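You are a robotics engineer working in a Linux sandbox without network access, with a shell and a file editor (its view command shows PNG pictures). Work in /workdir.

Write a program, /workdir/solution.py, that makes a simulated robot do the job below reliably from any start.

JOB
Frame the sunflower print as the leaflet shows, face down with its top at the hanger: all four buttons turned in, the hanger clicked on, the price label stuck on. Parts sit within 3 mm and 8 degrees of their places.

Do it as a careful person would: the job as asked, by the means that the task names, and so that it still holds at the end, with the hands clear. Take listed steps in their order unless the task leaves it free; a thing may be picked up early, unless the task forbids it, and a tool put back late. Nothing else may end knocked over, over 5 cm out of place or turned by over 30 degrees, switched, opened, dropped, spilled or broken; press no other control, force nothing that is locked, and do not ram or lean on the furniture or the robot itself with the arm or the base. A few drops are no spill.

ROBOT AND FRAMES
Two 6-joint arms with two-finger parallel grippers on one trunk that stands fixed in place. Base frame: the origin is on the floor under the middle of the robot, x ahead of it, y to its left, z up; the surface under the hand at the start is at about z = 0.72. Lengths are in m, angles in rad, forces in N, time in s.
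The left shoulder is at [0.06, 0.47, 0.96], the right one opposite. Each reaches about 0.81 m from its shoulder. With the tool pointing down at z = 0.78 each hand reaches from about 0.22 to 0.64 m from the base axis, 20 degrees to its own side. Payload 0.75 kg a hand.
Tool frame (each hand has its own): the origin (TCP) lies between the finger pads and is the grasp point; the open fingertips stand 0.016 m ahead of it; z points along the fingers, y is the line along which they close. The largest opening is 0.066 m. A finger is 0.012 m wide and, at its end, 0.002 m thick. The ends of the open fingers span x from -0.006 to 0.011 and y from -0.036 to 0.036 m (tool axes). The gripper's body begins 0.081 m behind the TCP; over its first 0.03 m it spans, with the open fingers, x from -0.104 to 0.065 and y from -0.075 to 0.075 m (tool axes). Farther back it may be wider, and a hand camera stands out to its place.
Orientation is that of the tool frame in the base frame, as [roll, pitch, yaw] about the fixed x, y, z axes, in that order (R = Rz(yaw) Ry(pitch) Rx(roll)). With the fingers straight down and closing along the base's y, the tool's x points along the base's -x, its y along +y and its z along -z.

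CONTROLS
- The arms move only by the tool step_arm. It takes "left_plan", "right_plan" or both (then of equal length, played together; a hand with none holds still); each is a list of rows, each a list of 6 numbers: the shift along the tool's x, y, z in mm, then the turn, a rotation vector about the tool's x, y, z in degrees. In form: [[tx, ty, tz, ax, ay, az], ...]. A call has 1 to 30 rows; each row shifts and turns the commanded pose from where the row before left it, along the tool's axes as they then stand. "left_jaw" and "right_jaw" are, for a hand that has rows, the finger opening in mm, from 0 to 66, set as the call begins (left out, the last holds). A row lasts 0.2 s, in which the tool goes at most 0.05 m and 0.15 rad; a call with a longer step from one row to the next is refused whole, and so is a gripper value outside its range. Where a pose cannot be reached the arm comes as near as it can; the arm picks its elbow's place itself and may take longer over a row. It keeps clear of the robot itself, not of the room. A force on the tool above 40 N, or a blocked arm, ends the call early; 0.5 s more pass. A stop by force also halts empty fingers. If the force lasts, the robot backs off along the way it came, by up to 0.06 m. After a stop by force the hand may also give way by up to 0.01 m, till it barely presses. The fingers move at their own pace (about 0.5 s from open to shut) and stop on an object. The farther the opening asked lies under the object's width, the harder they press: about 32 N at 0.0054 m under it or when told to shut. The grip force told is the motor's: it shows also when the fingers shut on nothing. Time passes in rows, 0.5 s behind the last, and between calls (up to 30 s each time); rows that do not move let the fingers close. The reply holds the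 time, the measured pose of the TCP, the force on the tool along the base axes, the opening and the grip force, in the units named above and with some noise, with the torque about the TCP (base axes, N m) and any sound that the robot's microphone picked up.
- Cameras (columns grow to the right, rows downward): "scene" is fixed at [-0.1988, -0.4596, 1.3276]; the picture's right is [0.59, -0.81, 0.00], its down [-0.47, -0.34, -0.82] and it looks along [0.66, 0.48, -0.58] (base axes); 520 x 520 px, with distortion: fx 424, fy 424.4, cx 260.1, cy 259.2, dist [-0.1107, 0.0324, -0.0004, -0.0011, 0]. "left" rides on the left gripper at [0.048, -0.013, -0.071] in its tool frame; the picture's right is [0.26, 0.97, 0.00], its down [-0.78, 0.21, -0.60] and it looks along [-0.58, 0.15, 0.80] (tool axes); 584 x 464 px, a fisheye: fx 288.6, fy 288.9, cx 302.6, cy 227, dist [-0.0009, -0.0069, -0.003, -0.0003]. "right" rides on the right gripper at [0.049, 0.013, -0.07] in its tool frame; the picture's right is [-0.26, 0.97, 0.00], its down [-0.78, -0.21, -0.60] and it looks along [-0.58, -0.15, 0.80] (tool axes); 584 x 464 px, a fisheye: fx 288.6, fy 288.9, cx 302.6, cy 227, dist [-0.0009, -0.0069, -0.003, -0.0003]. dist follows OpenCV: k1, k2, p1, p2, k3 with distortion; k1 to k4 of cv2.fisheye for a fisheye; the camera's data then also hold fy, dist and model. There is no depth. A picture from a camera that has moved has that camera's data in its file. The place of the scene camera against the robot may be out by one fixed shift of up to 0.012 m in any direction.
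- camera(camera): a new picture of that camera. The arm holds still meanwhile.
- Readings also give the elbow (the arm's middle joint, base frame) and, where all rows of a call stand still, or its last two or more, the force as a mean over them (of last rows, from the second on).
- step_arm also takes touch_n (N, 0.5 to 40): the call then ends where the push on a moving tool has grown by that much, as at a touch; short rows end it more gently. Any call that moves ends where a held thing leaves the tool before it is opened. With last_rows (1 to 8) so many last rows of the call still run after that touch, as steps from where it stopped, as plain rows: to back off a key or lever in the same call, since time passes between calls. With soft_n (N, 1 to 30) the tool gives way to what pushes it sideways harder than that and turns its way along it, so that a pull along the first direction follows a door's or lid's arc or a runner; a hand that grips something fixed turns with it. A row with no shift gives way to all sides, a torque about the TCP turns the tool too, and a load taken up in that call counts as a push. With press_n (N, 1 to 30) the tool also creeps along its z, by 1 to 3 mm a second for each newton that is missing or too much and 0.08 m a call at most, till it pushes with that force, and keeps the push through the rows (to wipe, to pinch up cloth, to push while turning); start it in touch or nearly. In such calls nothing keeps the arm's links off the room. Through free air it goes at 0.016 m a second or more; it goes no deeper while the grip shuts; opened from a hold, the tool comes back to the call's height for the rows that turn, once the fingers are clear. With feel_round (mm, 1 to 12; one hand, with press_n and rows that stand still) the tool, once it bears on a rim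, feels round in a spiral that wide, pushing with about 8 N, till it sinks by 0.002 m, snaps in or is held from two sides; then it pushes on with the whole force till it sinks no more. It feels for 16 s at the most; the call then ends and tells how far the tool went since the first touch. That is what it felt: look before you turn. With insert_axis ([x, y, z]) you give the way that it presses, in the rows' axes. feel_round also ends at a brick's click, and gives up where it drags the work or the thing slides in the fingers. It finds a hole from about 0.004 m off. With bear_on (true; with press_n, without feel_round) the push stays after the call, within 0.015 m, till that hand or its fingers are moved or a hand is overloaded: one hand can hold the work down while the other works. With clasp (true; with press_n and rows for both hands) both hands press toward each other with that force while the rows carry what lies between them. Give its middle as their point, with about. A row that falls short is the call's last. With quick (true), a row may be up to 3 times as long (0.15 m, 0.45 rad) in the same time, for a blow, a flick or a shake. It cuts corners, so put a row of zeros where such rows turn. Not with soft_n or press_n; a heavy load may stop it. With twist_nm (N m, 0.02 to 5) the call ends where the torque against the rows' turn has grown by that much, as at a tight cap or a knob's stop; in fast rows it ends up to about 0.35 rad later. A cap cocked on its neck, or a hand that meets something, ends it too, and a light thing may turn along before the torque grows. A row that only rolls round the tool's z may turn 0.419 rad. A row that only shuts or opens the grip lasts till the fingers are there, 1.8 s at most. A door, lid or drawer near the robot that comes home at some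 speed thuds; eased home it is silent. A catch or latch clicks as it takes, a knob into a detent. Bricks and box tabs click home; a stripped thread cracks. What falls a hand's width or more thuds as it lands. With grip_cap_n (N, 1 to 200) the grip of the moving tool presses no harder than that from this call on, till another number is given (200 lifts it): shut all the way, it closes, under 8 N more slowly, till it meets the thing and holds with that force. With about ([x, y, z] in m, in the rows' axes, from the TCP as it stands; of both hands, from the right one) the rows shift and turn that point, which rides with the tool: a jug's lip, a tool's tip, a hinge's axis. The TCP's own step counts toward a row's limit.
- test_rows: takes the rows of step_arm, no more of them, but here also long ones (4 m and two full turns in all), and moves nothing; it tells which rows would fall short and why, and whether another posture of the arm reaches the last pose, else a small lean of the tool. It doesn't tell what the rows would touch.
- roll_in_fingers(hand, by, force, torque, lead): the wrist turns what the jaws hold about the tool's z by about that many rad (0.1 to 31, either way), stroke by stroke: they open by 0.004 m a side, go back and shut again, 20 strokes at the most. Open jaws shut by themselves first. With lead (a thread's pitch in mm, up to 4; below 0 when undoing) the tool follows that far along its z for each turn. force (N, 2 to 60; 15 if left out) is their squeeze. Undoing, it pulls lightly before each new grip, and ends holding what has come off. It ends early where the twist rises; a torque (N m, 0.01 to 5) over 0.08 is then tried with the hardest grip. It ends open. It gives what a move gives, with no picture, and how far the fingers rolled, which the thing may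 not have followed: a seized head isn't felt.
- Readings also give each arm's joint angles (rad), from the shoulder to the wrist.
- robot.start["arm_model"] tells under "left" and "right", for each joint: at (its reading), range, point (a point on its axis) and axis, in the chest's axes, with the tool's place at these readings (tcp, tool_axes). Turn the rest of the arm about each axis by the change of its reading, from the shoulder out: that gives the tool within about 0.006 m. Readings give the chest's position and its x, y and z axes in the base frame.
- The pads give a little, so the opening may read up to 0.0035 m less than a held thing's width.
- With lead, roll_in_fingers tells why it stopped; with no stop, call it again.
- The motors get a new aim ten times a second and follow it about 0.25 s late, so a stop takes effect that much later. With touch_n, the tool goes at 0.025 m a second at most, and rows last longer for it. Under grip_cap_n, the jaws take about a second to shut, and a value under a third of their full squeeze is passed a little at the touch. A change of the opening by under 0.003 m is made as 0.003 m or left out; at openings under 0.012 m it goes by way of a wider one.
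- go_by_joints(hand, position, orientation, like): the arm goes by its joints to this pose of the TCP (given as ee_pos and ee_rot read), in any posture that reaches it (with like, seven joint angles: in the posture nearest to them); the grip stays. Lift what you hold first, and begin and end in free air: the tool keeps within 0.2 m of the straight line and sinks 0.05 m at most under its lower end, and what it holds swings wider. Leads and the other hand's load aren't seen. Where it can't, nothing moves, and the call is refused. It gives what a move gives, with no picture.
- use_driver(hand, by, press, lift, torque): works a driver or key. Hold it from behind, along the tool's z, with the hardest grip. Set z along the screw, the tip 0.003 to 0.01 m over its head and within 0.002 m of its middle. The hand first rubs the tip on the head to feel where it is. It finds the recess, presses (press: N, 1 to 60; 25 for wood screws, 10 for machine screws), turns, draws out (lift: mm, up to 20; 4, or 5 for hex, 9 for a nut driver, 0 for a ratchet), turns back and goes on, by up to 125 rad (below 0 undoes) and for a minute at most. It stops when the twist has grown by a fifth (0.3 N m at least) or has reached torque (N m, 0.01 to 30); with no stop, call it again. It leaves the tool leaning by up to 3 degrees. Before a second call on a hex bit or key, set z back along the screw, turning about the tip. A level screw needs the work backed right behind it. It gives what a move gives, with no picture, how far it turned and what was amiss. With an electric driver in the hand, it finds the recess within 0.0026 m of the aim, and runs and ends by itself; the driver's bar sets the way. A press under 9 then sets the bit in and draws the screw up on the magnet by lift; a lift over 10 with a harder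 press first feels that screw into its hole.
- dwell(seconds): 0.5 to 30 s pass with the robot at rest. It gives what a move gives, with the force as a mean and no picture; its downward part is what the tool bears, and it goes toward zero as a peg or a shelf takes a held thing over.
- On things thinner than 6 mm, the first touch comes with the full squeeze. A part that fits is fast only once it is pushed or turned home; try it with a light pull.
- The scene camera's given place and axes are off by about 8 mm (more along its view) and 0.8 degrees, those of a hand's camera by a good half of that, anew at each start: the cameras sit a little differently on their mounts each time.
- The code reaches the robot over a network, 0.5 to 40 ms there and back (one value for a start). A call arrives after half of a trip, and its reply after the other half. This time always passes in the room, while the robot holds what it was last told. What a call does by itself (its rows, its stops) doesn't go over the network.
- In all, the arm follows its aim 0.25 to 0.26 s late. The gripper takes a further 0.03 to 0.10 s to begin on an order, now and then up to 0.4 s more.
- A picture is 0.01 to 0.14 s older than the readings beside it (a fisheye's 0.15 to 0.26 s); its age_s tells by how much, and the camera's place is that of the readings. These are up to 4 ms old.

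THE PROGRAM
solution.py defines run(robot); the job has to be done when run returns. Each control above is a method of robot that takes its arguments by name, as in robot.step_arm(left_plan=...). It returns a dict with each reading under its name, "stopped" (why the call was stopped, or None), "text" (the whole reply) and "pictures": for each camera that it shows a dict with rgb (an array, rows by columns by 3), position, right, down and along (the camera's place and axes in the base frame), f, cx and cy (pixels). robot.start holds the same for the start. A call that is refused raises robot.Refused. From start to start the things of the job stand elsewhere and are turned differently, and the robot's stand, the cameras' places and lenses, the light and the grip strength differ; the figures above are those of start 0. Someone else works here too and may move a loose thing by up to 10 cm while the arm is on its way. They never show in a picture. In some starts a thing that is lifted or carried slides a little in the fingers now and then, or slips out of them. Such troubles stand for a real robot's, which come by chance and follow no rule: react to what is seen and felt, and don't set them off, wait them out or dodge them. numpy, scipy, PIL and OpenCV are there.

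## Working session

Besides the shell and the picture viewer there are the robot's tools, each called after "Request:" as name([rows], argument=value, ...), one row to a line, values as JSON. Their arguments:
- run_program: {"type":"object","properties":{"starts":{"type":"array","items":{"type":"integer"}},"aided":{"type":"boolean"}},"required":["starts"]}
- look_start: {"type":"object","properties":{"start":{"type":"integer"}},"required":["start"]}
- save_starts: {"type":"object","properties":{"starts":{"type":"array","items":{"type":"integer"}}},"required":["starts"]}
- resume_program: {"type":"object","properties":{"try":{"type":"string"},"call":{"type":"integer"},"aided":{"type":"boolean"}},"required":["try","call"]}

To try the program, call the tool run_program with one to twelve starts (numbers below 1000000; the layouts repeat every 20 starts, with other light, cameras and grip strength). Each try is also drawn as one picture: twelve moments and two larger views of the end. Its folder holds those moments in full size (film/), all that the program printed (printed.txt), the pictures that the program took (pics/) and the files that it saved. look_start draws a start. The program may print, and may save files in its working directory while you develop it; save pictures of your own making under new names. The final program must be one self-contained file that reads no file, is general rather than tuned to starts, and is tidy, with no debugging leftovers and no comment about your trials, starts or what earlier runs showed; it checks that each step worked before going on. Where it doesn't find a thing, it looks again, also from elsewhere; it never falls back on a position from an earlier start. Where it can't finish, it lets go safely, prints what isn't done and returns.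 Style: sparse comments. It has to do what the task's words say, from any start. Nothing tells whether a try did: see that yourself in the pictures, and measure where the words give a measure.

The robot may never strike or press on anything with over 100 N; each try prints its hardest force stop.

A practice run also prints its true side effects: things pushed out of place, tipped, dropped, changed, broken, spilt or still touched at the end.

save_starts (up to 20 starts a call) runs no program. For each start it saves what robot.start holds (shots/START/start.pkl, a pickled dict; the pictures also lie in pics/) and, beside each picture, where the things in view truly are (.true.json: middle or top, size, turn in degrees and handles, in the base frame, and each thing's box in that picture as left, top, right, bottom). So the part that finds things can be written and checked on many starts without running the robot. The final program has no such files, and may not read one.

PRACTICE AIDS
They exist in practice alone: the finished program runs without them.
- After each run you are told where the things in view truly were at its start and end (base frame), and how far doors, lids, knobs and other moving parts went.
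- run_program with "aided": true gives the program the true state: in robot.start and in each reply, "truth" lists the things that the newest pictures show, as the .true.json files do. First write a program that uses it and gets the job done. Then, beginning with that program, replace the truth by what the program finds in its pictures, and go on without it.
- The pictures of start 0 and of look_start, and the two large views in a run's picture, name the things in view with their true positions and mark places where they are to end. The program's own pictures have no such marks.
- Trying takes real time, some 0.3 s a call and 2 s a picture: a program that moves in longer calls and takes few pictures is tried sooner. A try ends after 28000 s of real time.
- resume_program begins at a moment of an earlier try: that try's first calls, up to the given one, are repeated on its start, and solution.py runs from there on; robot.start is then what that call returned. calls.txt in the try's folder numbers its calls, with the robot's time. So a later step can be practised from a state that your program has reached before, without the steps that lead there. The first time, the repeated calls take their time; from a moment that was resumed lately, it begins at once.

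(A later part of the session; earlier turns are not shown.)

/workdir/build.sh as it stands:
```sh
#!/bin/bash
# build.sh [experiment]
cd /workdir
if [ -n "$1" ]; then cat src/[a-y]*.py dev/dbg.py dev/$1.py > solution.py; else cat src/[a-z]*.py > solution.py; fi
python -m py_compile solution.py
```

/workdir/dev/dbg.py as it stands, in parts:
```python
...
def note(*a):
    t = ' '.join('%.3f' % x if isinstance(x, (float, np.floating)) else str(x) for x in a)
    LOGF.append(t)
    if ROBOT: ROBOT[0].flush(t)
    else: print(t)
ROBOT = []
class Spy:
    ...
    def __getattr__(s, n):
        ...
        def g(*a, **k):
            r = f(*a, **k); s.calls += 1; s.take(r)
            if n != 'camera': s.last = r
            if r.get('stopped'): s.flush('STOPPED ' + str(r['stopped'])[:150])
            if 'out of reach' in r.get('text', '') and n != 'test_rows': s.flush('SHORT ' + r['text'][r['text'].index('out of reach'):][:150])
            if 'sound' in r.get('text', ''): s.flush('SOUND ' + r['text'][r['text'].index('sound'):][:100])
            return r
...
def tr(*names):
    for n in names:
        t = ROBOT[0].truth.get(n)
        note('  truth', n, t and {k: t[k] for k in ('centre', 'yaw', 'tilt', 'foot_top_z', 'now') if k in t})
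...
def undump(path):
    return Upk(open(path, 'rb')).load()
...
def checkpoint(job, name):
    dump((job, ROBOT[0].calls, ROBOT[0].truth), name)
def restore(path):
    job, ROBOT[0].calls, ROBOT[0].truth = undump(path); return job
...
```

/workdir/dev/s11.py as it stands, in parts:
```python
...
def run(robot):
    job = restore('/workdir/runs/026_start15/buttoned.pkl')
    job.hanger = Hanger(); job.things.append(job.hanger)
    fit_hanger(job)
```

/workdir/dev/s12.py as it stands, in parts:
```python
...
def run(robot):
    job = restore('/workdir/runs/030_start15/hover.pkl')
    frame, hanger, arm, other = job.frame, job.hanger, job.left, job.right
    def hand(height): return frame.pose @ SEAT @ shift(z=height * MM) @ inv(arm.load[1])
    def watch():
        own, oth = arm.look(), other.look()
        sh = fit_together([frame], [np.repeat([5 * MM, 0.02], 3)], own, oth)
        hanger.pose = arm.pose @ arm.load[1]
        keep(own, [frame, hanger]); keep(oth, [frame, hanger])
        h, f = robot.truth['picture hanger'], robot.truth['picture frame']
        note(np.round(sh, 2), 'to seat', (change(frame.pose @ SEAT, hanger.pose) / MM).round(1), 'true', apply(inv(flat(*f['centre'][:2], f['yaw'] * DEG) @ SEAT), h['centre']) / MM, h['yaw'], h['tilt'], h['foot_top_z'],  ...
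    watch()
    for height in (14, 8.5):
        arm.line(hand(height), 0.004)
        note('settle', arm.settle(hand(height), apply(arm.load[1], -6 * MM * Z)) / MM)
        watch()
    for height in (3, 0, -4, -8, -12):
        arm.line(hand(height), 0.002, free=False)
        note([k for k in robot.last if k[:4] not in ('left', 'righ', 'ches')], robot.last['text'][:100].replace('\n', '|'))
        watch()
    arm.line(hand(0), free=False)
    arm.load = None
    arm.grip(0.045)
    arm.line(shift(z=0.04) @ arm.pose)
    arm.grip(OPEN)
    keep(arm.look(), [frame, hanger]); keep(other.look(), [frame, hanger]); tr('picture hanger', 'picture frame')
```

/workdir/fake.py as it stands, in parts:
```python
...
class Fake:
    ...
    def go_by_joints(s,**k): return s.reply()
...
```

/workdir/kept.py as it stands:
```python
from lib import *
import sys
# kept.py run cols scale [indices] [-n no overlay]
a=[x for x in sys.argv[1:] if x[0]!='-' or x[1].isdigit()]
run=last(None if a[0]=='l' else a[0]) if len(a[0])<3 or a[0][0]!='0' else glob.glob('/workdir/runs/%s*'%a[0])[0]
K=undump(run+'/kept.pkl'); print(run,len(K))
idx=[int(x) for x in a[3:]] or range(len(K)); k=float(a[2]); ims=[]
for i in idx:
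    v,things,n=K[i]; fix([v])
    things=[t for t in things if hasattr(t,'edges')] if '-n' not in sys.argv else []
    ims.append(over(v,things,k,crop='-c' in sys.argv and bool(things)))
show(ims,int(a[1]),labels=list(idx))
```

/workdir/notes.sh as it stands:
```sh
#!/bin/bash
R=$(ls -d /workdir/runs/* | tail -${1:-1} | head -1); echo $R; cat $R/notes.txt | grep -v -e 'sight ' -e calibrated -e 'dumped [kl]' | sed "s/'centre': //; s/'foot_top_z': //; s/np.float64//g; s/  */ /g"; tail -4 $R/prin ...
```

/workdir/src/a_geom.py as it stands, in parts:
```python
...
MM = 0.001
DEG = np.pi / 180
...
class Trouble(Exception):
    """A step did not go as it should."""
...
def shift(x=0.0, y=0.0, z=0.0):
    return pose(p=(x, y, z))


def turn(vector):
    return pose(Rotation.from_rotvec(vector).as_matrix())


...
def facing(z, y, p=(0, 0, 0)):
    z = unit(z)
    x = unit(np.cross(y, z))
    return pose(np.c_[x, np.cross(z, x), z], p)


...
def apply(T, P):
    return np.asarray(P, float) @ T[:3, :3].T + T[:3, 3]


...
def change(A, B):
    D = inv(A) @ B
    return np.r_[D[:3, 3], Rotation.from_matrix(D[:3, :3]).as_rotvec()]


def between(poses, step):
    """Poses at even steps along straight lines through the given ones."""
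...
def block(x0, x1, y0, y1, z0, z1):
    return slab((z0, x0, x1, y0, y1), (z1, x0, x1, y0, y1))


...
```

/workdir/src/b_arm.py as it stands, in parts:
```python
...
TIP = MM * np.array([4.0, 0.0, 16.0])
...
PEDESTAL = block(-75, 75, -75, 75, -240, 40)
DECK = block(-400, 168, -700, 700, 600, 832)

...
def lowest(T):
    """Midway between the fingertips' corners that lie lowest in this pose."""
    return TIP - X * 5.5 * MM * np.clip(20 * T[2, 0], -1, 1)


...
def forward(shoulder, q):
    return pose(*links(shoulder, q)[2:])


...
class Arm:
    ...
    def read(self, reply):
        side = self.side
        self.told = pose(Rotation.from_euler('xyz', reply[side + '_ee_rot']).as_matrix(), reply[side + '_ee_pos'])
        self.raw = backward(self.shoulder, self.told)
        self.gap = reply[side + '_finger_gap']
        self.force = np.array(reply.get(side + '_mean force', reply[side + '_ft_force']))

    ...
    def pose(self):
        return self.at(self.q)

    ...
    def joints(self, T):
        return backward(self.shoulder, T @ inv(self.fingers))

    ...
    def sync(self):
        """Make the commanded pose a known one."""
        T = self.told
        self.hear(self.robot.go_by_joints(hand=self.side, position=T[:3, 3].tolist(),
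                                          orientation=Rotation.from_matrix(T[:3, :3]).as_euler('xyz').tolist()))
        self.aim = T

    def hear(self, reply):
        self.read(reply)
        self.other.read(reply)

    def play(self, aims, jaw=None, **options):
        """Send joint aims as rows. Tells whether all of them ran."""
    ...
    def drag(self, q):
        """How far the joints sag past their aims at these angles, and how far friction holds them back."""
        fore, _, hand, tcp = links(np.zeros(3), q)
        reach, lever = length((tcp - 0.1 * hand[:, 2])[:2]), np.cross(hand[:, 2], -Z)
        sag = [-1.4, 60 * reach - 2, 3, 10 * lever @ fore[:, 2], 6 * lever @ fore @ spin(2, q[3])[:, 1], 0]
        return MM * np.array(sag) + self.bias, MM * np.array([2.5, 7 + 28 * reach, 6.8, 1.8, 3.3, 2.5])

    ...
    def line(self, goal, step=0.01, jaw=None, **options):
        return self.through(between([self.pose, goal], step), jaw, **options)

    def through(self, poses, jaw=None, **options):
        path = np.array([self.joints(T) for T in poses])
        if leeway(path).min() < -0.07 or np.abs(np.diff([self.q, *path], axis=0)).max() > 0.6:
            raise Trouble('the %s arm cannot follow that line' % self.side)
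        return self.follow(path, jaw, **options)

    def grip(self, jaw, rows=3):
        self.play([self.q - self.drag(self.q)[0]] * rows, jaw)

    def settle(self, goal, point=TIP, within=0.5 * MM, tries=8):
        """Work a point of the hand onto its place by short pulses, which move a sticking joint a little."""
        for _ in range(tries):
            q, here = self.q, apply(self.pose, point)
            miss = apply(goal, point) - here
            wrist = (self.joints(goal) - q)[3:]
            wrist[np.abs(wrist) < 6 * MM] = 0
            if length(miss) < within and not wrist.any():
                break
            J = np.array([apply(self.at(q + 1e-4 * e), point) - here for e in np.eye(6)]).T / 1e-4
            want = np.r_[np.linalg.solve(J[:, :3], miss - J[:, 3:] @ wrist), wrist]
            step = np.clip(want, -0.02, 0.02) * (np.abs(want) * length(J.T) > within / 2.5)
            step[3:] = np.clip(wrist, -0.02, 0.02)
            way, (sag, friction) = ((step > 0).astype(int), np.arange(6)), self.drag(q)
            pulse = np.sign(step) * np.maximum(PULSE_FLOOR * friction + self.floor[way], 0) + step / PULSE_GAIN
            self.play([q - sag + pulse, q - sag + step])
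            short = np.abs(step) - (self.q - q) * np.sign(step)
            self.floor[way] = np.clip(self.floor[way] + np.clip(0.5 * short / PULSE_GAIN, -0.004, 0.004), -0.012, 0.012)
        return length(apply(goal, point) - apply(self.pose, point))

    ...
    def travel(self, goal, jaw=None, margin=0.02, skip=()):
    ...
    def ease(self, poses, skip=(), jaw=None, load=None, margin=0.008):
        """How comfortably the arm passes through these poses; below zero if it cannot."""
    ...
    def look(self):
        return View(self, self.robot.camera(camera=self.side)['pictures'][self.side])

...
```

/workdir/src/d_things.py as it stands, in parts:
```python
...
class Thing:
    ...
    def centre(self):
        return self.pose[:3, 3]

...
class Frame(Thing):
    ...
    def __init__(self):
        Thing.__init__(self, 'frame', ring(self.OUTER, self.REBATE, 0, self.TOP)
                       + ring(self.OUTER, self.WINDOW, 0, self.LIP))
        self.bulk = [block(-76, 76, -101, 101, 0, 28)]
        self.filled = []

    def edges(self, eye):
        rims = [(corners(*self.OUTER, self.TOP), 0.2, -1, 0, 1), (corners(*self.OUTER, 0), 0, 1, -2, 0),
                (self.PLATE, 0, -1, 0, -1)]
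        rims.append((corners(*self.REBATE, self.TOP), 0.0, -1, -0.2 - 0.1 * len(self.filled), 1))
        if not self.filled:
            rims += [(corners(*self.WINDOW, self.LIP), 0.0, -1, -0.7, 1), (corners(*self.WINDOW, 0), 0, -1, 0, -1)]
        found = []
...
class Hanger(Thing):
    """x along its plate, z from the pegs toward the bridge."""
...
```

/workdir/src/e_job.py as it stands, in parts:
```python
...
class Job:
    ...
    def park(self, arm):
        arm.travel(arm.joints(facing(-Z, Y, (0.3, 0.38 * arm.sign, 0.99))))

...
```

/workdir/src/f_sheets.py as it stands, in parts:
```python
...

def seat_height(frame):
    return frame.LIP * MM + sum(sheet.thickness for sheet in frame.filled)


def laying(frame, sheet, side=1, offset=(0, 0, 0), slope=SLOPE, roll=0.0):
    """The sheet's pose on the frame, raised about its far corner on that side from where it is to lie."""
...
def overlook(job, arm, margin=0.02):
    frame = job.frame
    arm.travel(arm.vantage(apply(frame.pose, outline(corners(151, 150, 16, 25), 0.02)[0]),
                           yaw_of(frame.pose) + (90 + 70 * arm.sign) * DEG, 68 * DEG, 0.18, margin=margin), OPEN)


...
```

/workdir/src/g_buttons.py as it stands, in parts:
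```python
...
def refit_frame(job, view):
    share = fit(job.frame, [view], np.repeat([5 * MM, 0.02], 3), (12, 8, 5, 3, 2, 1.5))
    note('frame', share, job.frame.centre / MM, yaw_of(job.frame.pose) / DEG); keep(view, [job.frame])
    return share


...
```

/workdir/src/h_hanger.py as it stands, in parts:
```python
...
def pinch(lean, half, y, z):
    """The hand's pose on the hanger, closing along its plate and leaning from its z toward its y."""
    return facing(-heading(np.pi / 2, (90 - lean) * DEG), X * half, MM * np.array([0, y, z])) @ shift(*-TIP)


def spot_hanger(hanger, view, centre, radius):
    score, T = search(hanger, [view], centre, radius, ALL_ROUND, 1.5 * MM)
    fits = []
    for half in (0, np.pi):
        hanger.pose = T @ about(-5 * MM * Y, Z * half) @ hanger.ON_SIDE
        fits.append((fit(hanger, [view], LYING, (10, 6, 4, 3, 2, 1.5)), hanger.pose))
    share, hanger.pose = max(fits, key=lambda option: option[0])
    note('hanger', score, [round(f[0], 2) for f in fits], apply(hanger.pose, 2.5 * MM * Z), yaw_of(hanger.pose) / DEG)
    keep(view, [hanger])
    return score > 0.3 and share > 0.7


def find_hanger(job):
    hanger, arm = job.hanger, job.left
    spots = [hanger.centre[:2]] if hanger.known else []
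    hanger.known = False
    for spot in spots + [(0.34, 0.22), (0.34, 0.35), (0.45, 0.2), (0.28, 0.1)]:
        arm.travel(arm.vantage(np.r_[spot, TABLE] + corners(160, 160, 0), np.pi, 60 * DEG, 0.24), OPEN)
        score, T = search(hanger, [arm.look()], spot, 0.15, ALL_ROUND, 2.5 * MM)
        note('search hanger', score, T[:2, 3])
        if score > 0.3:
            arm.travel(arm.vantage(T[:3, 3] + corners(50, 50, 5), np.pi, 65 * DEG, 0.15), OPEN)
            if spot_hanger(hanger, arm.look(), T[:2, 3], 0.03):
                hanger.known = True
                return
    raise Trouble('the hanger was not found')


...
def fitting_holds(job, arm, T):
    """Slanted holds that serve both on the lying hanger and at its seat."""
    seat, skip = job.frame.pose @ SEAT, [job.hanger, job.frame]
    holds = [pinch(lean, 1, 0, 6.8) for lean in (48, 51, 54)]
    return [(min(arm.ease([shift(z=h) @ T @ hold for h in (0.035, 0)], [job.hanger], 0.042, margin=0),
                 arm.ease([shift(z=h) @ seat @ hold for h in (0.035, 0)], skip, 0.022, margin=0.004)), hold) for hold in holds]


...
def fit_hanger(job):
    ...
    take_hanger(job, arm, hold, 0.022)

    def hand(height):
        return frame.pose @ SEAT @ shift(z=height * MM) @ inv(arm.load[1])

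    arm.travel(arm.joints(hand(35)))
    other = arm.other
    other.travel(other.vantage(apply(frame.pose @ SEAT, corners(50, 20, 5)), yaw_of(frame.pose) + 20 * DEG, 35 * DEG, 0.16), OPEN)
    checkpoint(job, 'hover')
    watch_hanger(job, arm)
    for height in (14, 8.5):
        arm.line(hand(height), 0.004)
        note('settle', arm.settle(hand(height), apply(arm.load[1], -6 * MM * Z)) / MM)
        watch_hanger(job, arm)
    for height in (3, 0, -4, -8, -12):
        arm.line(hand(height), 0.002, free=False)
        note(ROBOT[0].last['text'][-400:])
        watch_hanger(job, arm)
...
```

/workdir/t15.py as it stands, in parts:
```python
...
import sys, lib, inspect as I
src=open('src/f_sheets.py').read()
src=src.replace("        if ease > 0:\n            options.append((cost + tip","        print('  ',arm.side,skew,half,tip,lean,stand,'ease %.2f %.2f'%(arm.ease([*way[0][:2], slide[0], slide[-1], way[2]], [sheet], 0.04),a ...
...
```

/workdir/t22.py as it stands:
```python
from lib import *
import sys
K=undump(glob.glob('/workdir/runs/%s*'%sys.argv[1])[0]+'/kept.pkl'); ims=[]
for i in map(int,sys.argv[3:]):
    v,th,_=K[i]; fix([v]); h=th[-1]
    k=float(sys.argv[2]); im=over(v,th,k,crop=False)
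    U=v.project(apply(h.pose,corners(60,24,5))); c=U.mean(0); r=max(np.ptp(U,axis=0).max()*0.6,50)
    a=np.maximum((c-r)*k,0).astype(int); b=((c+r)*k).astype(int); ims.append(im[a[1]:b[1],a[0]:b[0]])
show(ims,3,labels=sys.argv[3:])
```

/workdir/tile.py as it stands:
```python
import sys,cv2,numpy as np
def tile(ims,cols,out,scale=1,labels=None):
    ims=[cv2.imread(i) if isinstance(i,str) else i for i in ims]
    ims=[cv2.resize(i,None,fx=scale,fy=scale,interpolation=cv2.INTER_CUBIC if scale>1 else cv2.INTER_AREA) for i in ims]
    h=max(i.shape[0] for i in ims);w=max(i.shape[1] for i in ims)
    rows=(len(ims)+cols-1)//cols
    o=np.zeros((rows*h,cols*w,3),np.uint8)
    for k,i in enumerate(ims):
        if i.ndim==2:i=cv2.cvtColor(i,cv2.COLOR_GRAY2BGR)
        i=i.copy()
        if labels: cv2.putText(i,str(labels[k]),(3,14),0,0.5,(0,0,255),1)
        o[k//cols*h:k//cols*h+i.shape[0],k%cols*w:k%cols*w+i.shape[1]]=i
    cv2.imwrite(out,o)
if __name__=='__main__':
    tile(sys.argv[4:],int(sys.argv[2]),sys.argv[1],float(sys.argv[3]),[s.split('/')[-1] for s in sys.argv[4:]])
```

View /workdir/v/a.png

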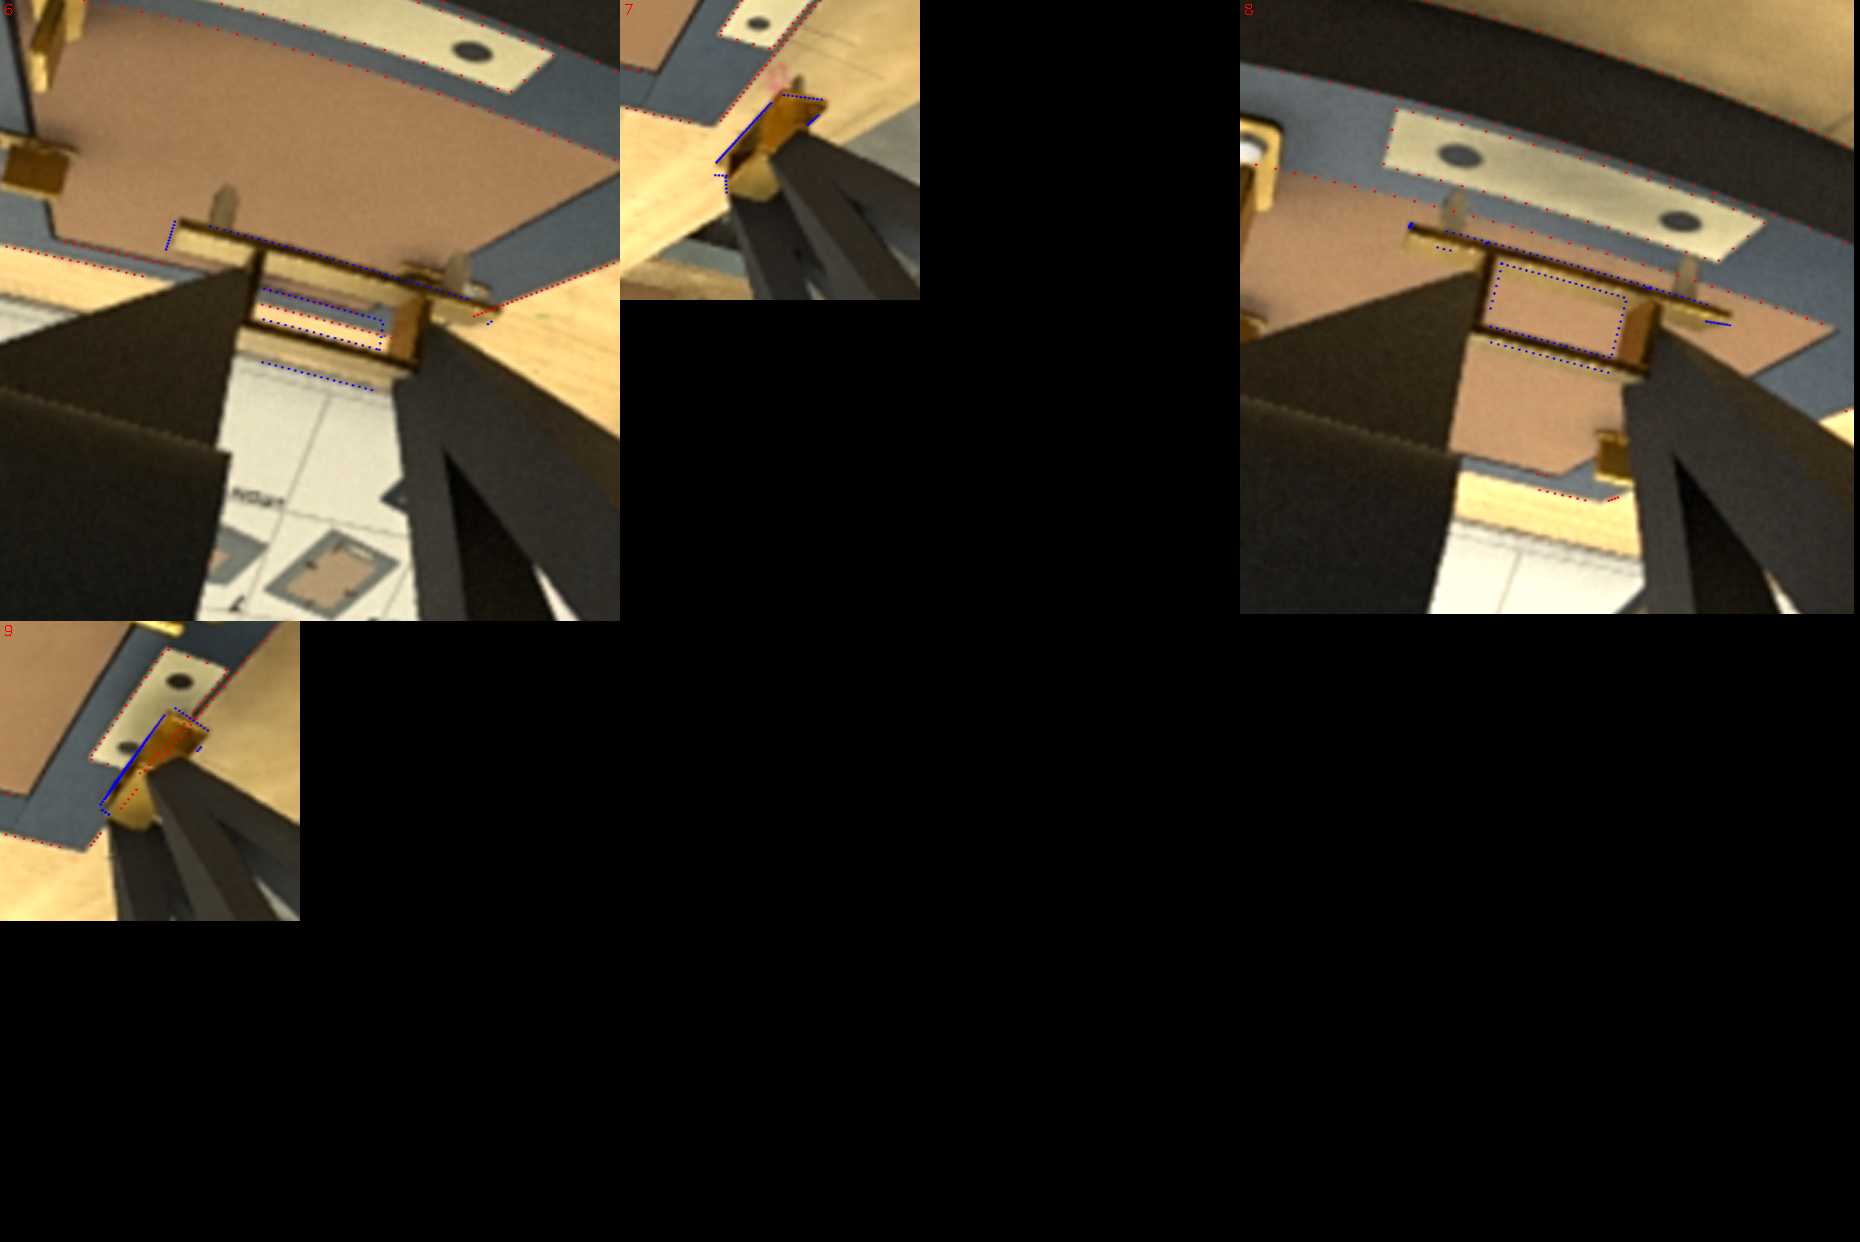

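```bash
cd /workdir; python - <<'E'
s=open('src/b_arm.py').read()
s=s.replace("DECK = block(-400, 168, -700, 700, 600, 832)","DECK = block(-400, 182, -700, 700, 600, 842)")
s=s.replace('''        T = self.told
        self.hear(self.robot.go_by_joints(hand=self.side, position=T[:3, 3].tolist(),
                                          orientation=Rotation.from_matrix(T[:3, :3]).as_euler('xyz').tolist()))
        self.aim = T
''','''        for x, z in ((0, 0), (10, 10), (-10, 10), (20, 30)):
            T = shift(x * MM, 0, z * MM) @ self.told
            try:
                self.hear(self.robot.go_by_joints(hand=self.side, position=T[:3, 3].tolist(),
                                                  orientation=Rotation.from_matrix(T[:3, :3]).as_euler('xyz').tolist()))
            except self.robot.Refused:
                continue
            self.aim = T
            return
        raise Trouble('the %s arm is stuck' % self.side)
''')
s=s.replace('''            self.play([q - sag + pulse, q - sag + step])
''','''            if not self.play([q - sag + pulse, q - sag + step]):
                break
''')
open('src/b_arm.py','w').write(s)
s=open('src/e_job.py').read()
s+='''
    def drag_frame(self, x, y):
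        """Slide the filled frame with two fingertips on its middle."""
        frame, options = self.frame, []
        there = shift(x - frame.centre[0], y - frame.centre[1]) @ frame.pose
        for arm, half, lean in itertools.product(self.arms, (1, -1), (0, 15, 30)):
            touch = shift(y=-0.02, z=frame.floor) @ turn(X * lean * DEG) @ facing(-Z, X * half)
            touch = touch @ shift(*-lowest(touch))
            poses = [shift(z=h) @ T @ touch for T, h in ((frame.pose, 0.04), (frame.pose, -0.005), (there, -0.005), (there, 0.04))]
            options.append((arm.ease(poses, [frame], 0.04, margin=0) - lean / 200, arm, poses))
        ease, arm, (above, down, there_down, away) = max(options, key=lambda option: option[0])
        note('drag frame', arm.side, ease)
        arm.travel(arm.joints(above), 0.04)
        arm.through(between([above, down, down, there_down], 0.004), free=False)
        arm.line(away)
        frame.pose = there
        overlook(self, arm)
        refit_frame(self, arm.look()); tr('picture frame')
        self.park(arm)
'''
open('src/e_job.py','w').write(s)
s=open('src/d_things.py').read()
s=s.replace('''        self.filled = []

''','''        self.filled = []

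    @property
    def floor(self):
        """Height of what lies in the rebate."""
        return self.LIP * MM + sum(sheet.thickness for sheet in self.filled)

''')
open('src/d_things.py','w').write(s)
s=open('src/f_sheets.py').read()
s=s.replace('''def seat_height(frame):
    return frame.LIP * MM + sum(sheet.thickness for sheet in frame.filled)


''','').replace('seat_height(frame)','frame.floor')
open('src/f_sheets.py','w').write(s)
s=open('src/h_hanger.py').read()
s=s.replace("pinch(lean, 1, 0, 6.8) for lean in (48, 51, 54)","pinch(lean, -1, 0, 6.8) for lean in (39, 42, 45)")
a=s.index("    checkpoint(job, 'hover')")
s=s[:a]+"    checkpoint(job, 'hover')\n"
s=s.replace("    find_hanger(job)\n    turn","    job.drag_frame(0.48, 0.01)\n    find_hanger(job)\n    turn")
open('src/h_hanger.py','w').write(s)
s=open('dev/s12.py').read()
s=s.replace("""    job = restore('/workdir/runs/030_start15/hover.pkl')
""","""    job = restore('/workdir/runs/026_start15/buttoned.pkl')
    job.hanger = Hanger(); job.things.append(job.hanger)
    fit_hanger(job)
""")
open('dev/s12.py','w').write(s)
E
./build.sh s12; cat t12.py; python t12.py 2>&1 | tail -30
```

```text
from lib import *
from fake import Fake
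from truth import truth
import sys, lib
for k in range(20):
    job=Job(Fake(k)); T=truth(k); job.unseen.known=False
    job.frame.stand(flat(.42,0,-90*DEG))
    for a in job.arms: a.raw=a.joints(facing(-Z, Y, (0.3, 0.38 * a.sign, 0.99)))
    for s in job.sheets:
        if s.name in T: s.stand(flat(*T[s.name]['centre'][:2],T[s.name]['yaw']*DEG))
    out=[]
    lib.note=lambda *a:out.append(a[1][0]+str(a[2]).replace(' ',''))
    for s in job.sheets:
        if not s.known: out.append('?'); continue
        try:
            t0=time.time(); arm,hold,way,_=plan_grasp(job,s)
            if way[1]: out[-1]+=' %.2f'%min(leeway(arm.joints(T)) for T in way[1])
        except Trouble as e: out.append('FAIL')
        s.known=False
    print(k,' | '.join(out),'%.1f'%(time.time()-t0))
0 l(0,-1,0,0,0) | r(0,-1,0,0,0) | l(0,-1,6,9,6) 0.15 | r(0,-1,0,0,0) 0.6
1 l(0,-1,0,0,0) | r(0,-1,0,0,0) | l(0,-1,0,0,0) | r(0,-1,0,0,0) 0.6
2 l(0,-1,0,0,0) | r(0,-1,0,0,0) | l(0,-1,0,0,0) | r(0,-1,0,0,0) 0.6
3 l(0,-1,0,0,0) | r(0,-1,0,0,0) | l(0,-1,0,0,0) | r(0,-1,3,3,0) 0.6
4 l(0,-1,0,0,0) | r(0,-1,0,0,0) | l(0,-1,0,0,0) | r(0,-1,6,12,24) 0.12 0.6
5 l(0,-1,0,0,0) | r(0,-1,0,0,0) | l(0,-1,0,0,0) | r(0,-1,0,0,0) 0.6
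6 l(0,-1,0,0,0) | r(0,-1,0,0,0) | l(0,-1,0,0,0) | r(0,-1,0,0,0) 0.6
7 l(0,-1,0,0,0) | r(0,-1,0,0,0) | l(0,-1,3,6,6) 0.17 | r(-15,-1,18,30,84) 0.12 0.7
8 l(0,-1,0,0,0) | r(0,-1,0,0,0) | l(0,-1,9,15,36) 0.13 | r(0,-1,0,0,0) 0.6
9 l(0,-1,0,0,0) | r(0,-1,0,0,0) | l(0,-1,0,0,0) | r(-15,-1,12,18,48) 0.11 0.8
10 l(0,-1,0,0,0) | r(0,-1,0,0,0) | l(0,-1,3,3,0) | r(0,1,3,3,0) 0.6
11 l(0,-1,0,0,0) | r(0,-1,0,0,0) | l(0,-1,0,0,0) | r(0,1,9,12,30) 0.14 0.6
12 l(0,-1,0,0,0) | r(0,-1,0,0,0) | l(0,-1,0,0,0) | r(0,1,15,27,78) 0.11 0.7
13 l(0,-1,0,0,0) | r(0,-1,0,0,0) | l(0,-1,0,0,0) | r(0,-1,12,21,60) 0.08 0.6
14 l(0,-1,0,0,0) | r(0,-1,0,0,0) | l(15,-1,9,12,30) 0.14 | r(-15,-1,15,30,84) 0.05 0.8
15 l(0,-1,0,0,0) | r(0,-1,0,0,0) | l(0,-1,0,0,0) | r(0,1,18,33,96) 0.10 0.7
16 l(0,-1,0,0,0) | r(0,-1,0,0,0) | l(0,-1,0,0,0) | r(0,1,3,6,0) 0.6
17 l(0,-1,0,0,0) | r(0,-1,0,0,0) | l(0,-1,0,0,0) | r(-15,-1,6,9,18) 0.13 0.8
18 l(0,-1,0,0,0) | r(0,-1,0,0,0) | l(0,-1,0,0,0) | r(0,-1,0,0,0) 0.6
19 l(0,-1,0,0,0) | r(0,-1,0,0,0) | l(0,-1,0,0,0) | r(-15,-1,3,3,0) 0.8
```

Request:
resume_program(try="026_start15", call=322, aided=true)

```text
start 15: the program crashed; ended at 826 s after 34 calls; force stops 0; side effects: none; picture: runs/032_start15/film.png
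truly, at the start (base frame, m): picture frame middle [0.494, 0.07, 0.728], turned -51.0 degrees; glass pane middle [0.469, 0.365, 0.802], turned -91.0 degrees; window mat middle [0.546, -0.289, 0.802], turned -70.0 degrees; sunflower print middle [0.574, 0.339, 0.802], turned -86.0 degrees; backing board middle [0.68, -0.171, 0.802], turned -59.0 degrees; price label middle [0.326, -0.27, 0.795], turned -111.0 degrees; picture hanger middle [0.322, 0.352, 0.725], turned 114.0 degrees; label feeder middle [0.368, -0.286, 0.757], turned -111.0 degrees; top turn button middle [0.46, -0.024, 0.741], turned to 0.0 degrees (shut 0.0, open 90.0); left turn button middle [0.458, 0.119, 0.741], turned to 0.0 degrees (shut 0.0, open 90.0); hanger block middle [0.39, 0.34, 0.729], turned -90.0 degrees; sheet holder middle [0.544, -0.29, 0.731], turned -70.0 degrees; bottom turn button middle [0.549, 0.14, 0.741], turned to 0.0 degrees (shut 0.0, open 90.0); right turn button middle [0.531, 0.022, 0.741], turned to 0.0 degrees (shut 0.0, open 90.0); sheet holder middle [0.47, 0.365, 0.731], turned -91.0 degrees; sheet holder middle [0.576, 0.339, 0.731], turned -86.0 degrees
truly, at the end (base frame, m): picture frame middle [0.446, -0.003, 0.728], turned -82.0 degrees; backing board middle [0.447, -0.002, 0.733], turned -82.0 degrees; price label middle [0.326, -0.27, 0.795], turned -111.0 degrees; picture hanger middle [0.379, 0.148, 0.725], turned -90.0 degrees; left turn button middle [0.45, 0.049, 0.741], turned to 86.3 degrees (shut 0.0, open 90.0); hanger block middle [0.39, 0.34, 0.729], turned -90.0 degrees; bottom turn button middle [0.52, 0.018, 0.741], turned to 86.4 degrees (shut 0.0, open 90.0); top turn button middle [0.377, -0.055, 0.741], turned to 88.6 degrees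 (shut 0.0, open 90.0); right turn button middle [0.442, -0.055, 0.741], turned to 84.4 degrees (shut 0.0, open 90.0); sheet holder middle [0.468, 0.365, 0.731], turned -89.0 degrees; label feeder middle [0.368, -0.286, 0.757], turned -111.0 degrees; sheet holder middle [0.576, 0.339, 0.731], turned -86.0 degrees; sheet holder middle [0.544, -0.29, 0.731], turned -70.0 degrees; framing leaflet middle [0.816, 0.148, 0.853], turned -86.0 degrees; sheet holder middle [0.663, -0.181, 0.731], turned -88.0 degrees
truly, parts that move: top turn button turns from 0 (shut) to 90 (open) degrees: 0 at the start, 0 to 88.6 on the way, 88.6 at the end; left turn button turns from 0 (shut) to 90 (open) degrees: 0 at the start, 0 to 86.3 on the way, 86.3 at the end; bottom turn button turns from 0 (shut) to 90 (open) degrees: 0 at the start, 0 to 86.4 on the way, 86.4 at the end; right turn button turns from 0 (shut) to 90 (open) degrees: 0 at the start, 0 to 84.4 on the way, 84.4 at the end
Traceback (most recent call last):
  File "solution.py", line 1558, in run
    try: body(robot)
         ~~~~^^^^^^^
  File "solution.py", line 1569, in run
    fit_hanger(job)
    ~~~~~~~~~~^^^^^
  File "solution.py", line 1469, in fit_hanger
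    take_hanger(job, arm, hold, 0.022)
    ~~~~~~~~~~~^^^^^^^^^^^^^^^^^^^^^^^
  File "solution.py", line 1405, in take_hanger
    raise Trouble('the hanger is no longer where it was')
<run_path>.Trouble: the hanger is no longer where it was
```

```bash
cd /workdir; ./notes.sh; python kept.py 032 3 1 5 6 7 8 13 14
```

```text
/workdir/runs/032_start15
[322 732s] drag frame right 0.130
[329 762s] frame 0.666 [470.5701 2.3261 721.9151] -81.685
[329 762s] truth picture frame {[0.446, -0.003, 0.728], 'yaw': -82.0, 'tilt': 0, [0.72, 0.736]}
[332 775s] search hanger 0.311 [0.3125 0.35 ]
[334 780s] hanger 0.797 [(0.96), (0.58)] [0.3214 0.3534 0.7232] 114.290
[334 780s] turn hanger 0.112 [0.38 0.15] -90.000
[336 784s] hanger 0.813 [(0.9), (0.59)] [0.3202 0.3535 0.7248] 114.307
[336 784s] truth picture hanger {[0.322, 0.352, 0.725], 'yaw': 114.0, 'tilt': 90, [0.72, 0.73]}
[337 786s] settle 0.196
[344 793s] settle 0.321
[346 795s] gap 38.800
[353 813s] hanger 0.734 [(0.87), (0.53)] [0.376 0.1495 0.724 ] -89.322
[353 813s] truth picture hanger {[0.379, 0.148, 0.725], 'yaw': -90.0, 'tilt': 90, [0.72, 0.73]}
[353 813s] hold -0.000
[356 826s] hanger 0.933 [(0.65), (0.56)] [0.3789 0.15 0.7229] -88.499
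    ~~~~~~~~~~~^^^^^^^^^^^^^^^^^^^^^^^
  File "solution.py", line 1405, in take_hanger
    raise Trouble('the hanger is no longer where it was')
<run_path>.Trouble: the hanger is no longer where it was
/workdir/runs/032_start15 6Traceback (most recent call last):
  File "/workdir/kept.py", line 9, in <module>
    v,things,n=K[i]; fix([v])
               ~^^^
IndexError: list index out of range
```

```bash
cd /workdir; python kept.py 032 2 1 0 5; cp v/a.png v/b.png; python t22.py 032 6 5; python - <<'E'
from lib import *
L=undump('runs/032_start15/lags.pkl')
for side,q0,aims,q,f in L[:4]:
    sh=np.array([0.06,0.47*(1 if side=='left' else -1),0.96])
    print(side,len(aims),apply(forward(sh,aims[-1]),TIP),apply(forward(sh,q),TIP),f)
E
```

```text
/workdir/runs/032_start15 6
right 34 [ 0.4234 -0.0004  0.7976] [ 0.4189 -0.0075  0.7779] [-0.2  0.2 -1.7]
right 28 [0.4709 0.0156 0.7552] [0.4655 0.0081 0.7383] [ -7.6 -11.7   1.5]
right 6 [0.47   0.0143 0.8003] [0.4655 0.0073 0.7784] [ 4.6  8.  -0.6]
right 42 [ 0.5127 -0.0548  0.8762] [ 0.5087 -0.0607  0.8543] [-10.   -5.2  -2. ]
```

View /workdir/v/b.png

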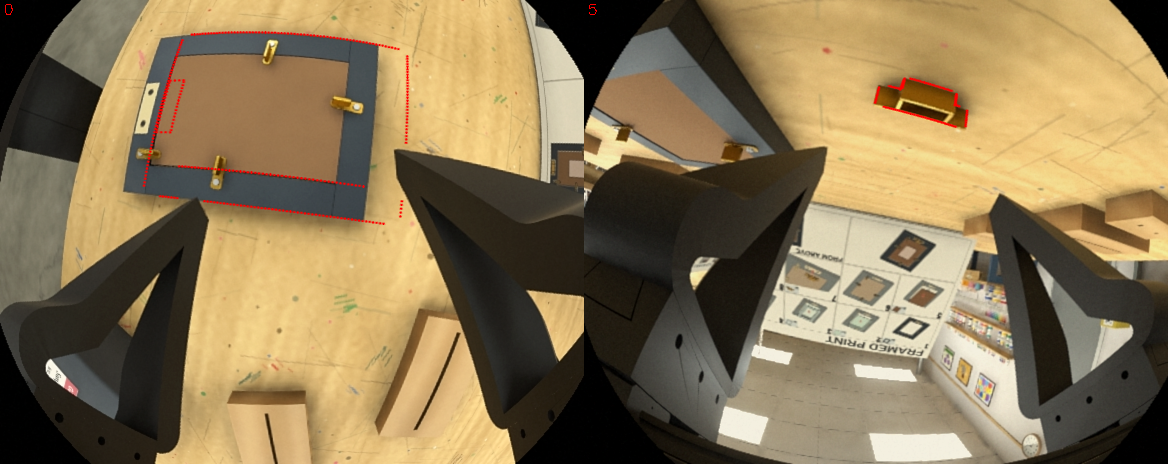

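View /workdir/v/a.png

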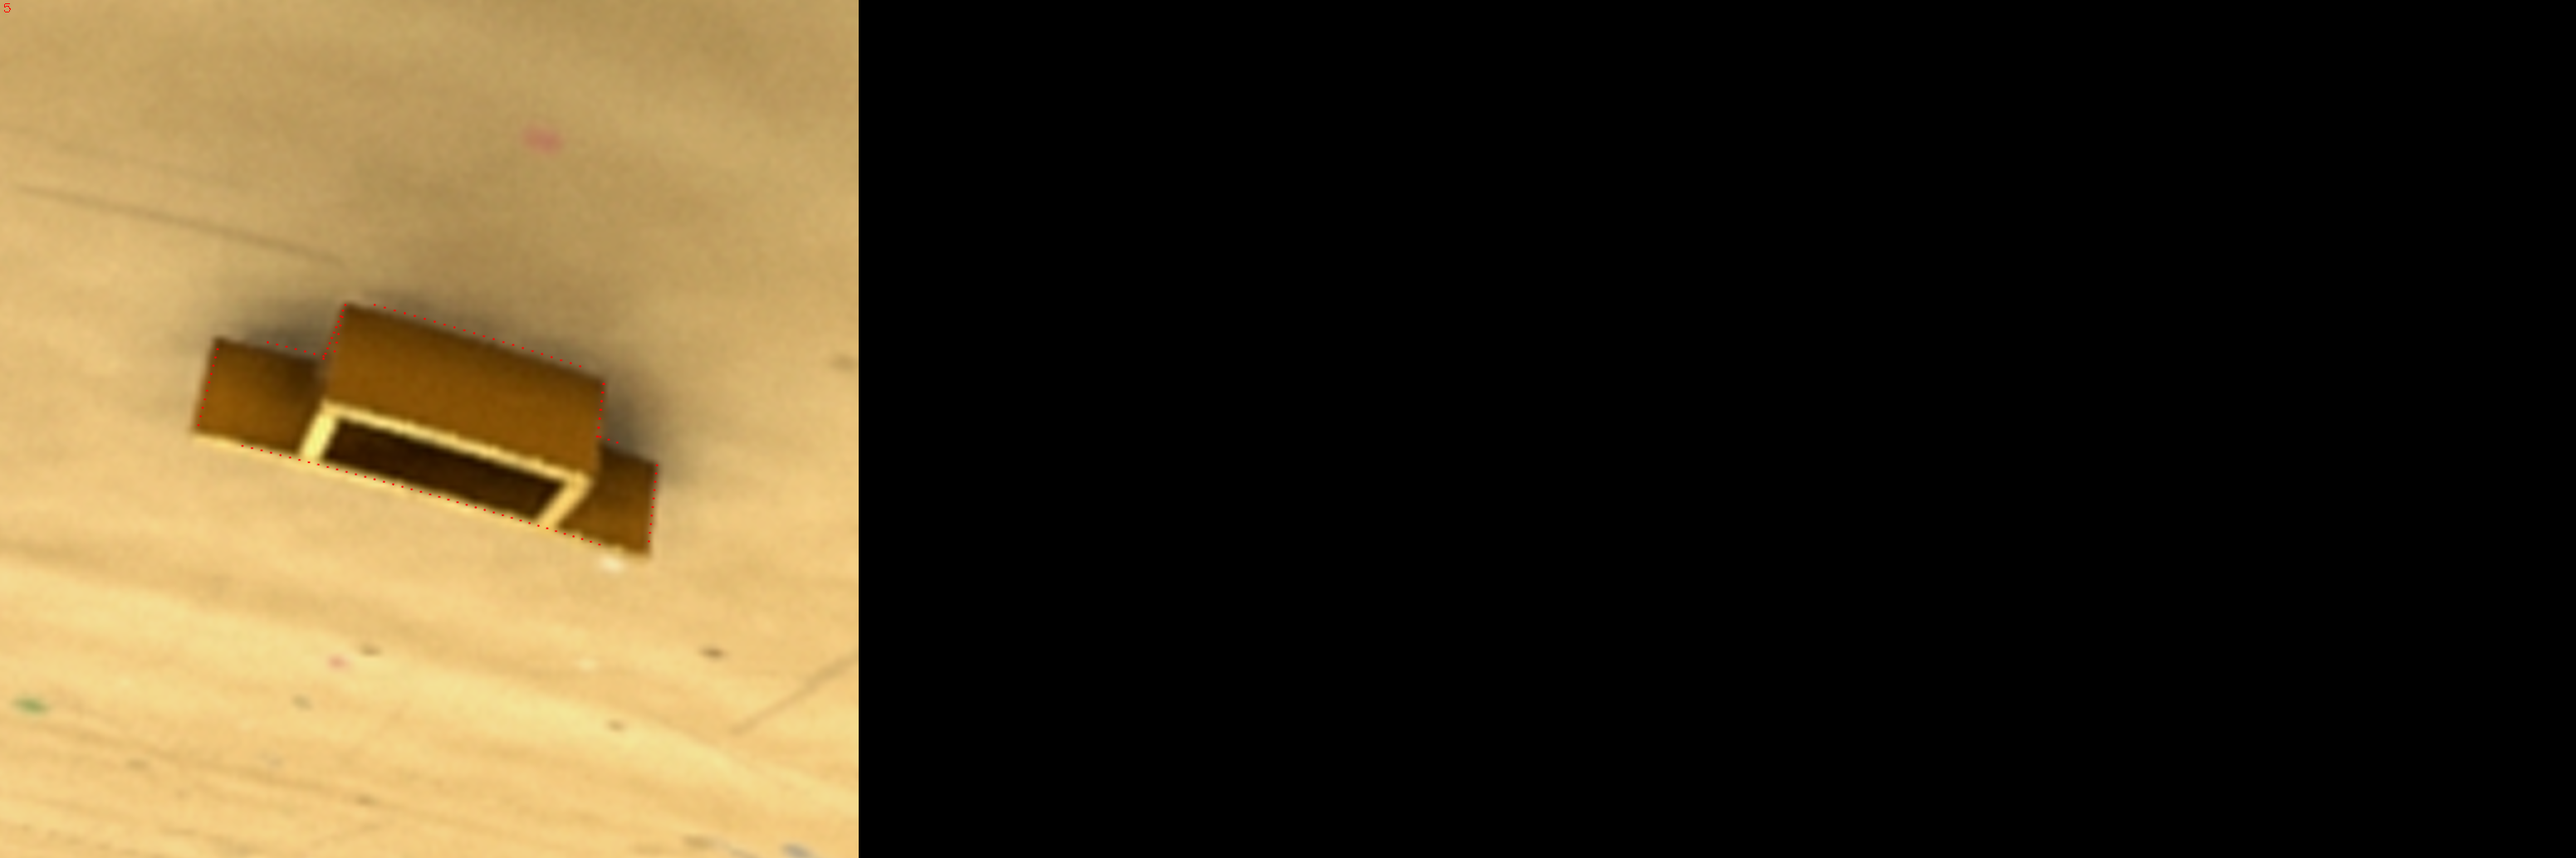

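```bash
cd /workdir; python - <<'E'
s=open('src/b_arm.py').read()
s=s.replace("T = shift(x * MM, 0, z * MM) @ self.told","T = shift(x * MM, 0, z * MM) @ forward(self.shoulder, self.raw - self.drag(self.q)[0])")
s=s.replace('''    def grip(self, jaw, rows=3):''','''    def press(self, poses, newtons, wait=6):
        """Bear straight down with that force and keep it up through the poses."""
        axis = (self.pose[:3, :3].T @ -Z).tolist()
        self.through([self.pose] * wait + poses, free=False, press_n=newtons, insert_axis=axis)
        self.sync()

    def grip(self, jaw, rows=3):''')
open('src/b_arm.py','w').write(s)
s=open('src/e_job.py').read()
s=s.replace("((frame.pose, 0.04), (frame.pose, -0.005), (there, -0.005), (there, 0.04))","((frame.pose, 0.04), (frame.pose, 0), (there, 0), (there, 0.04))")
s=s.replace('''        arm.through(between([above, down, down, there_down], 0.004), free=False)
''','''        arm.line(down, 0.006, free=False)
        note(arm.force)
        arm.press(between([down, there_down], 0.004), 8)
        note(arm.force, change(there_down, arm.pose) / MM, ROBOT[0].prev['text'][:300])
''')
open('src/e_job.py','w').write(s)
s=open('src/h_hanger.py').read()
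s=s.replace("return score > 0.3 and share > 0.7","return score > 0.4 and share > 0.55")
open('src/h_hanger.py','w').write(s)
s=open('dev/dbg.py').read()
s=s.replace("if n != 'camera': s.last = r","if n != 'camera': s.prev, s.last = s.last, r")
open('dev/dbg.py','w').write(s)
E
./build.sh s12
```

```text
(no output)
```

Request:
resume_program(try="026_start15", call=322, aided=true)

```text
start 15: the program ran to its end; ended at 900 s after 100 calls; force stops 0; side effects: none; picture: runs/033_start15/film.png
truly, at the start (base frame, m): picture frame middle [0.494, 0.07, 0.728], turned -51.0 degrees; glass pane middle [0.469, 0.365, 0.802], turned -91.0 degrees; window mat middle [0.546, -0.289, 0.802], turned -70.0 degrees; sunflower print middle [0.574, 0.339, 0.802], turned -86.0 degrees; backing board middle [0.68, -0.171, 0.802], turned -59.0 degrees; price label middle [0.326, -0.27, 0.795], turned -111.0 degrees; picture hanger middle [0.322, 0.352, 0.725], turned 114.0 degrees; label feeder middle [0.368, -0.286, 0.757], turned -111.0 degrees; top turn button middle [0.46, -0.024, 0.741], turned to 0.0 degrees (shut 0.0, open 90.0); left turn button middle [0.458, 0.119, 0.741], turned to 0.0 degrees (shut 0.0, open 90.0); hanger block middle [0.39, 0.34, 0.729], turned -90.0 degrees; sheet holder middle [0.544, -0.29, 0.731], turned -70.0 degrees; bottom turn button middle [0.549, 0.14, 0.741], turned to 0.0 degrees (shut 0.0, open 90.0); right turn button middle [0.531, 0.022, 0.741], turned to 0.0 degrees (shut 0.0, open 90.0); sheet holder middle [0.47, 0.365, 0.731], turned -91.0 degrees; sheet holder middle [0.576, 0.339, 0.731], turned -86.0 degrees
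truly, at the end (base frame, m): picture frame middle [0.474, 0.006, 0.728], turned -78.0 degrees; sunflower print middle [0.474, 0.007, 0.731], turned -78.0 degrees; backing board middle [0.474, 0.006, 0.733], turned -78.0 degrees; price label middle [0.326, -0.27, 0.795], turned -111.0 degrees; picture hanger middle [0.384, -0.012, 0.74], turned 102.0 degrees; top turn button middle [0.408, -0.05, 0.741], turned to 88.6 degrees (shut 0.0, open 90.0); right turn button middle [0.473, -0.046, 0.741], turned to 84.4 degrees (shut 0.0, open 90.0); left turn button middle [0.475, 0.059, 0.741], turned to 86.3 degrees (shut 0.0, open 90.0); bottom turn button middle [0.546, 0.032, 0.741], turned to 86.4 degrees (shut 0.0, open 90.0); label feeder middle [0.368, -0.286, 0.757], turned -111.0 degrees; sheet holder middle [0.544, -0.29, 0.731], turned -70.0 degrees; sheet holder middle [0.663, -0.181, 0.731], turned -88.0 degrees; hanger block middle [0.39, 0.34, 0.729], turned -90.0 degrees; sheet holder middle [0.468, 0.365, 0.731], turned -89.0 degrees; sheet holder middle [0.576, 0.339, 0.731], turned -86.0 degrees; framing leaflet middle [0.816, 0.148, 0.853], turned -86.0 degrees
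truly, parts that move: top turn button turns from 0 (shut) to 90 (open) degrees: 0 at the start, 0 to 88.6 on the way, 88.6 at the end; left turn button turns from 0 (shut) to 90 (open) degrees: 0 at the start, 0 to 86.3 on the way, 86.3 at the end; bottom turn button turns from 0 (shut) to 90 (open) degrees: 0 at the start, 0 to 86.4 on the way, 86.4 at the end; right turn button turns from 0 (shut) to 90 (open) degrees: 0 at the start, 0 to 84.4 on the way, 84.4 at the end
```

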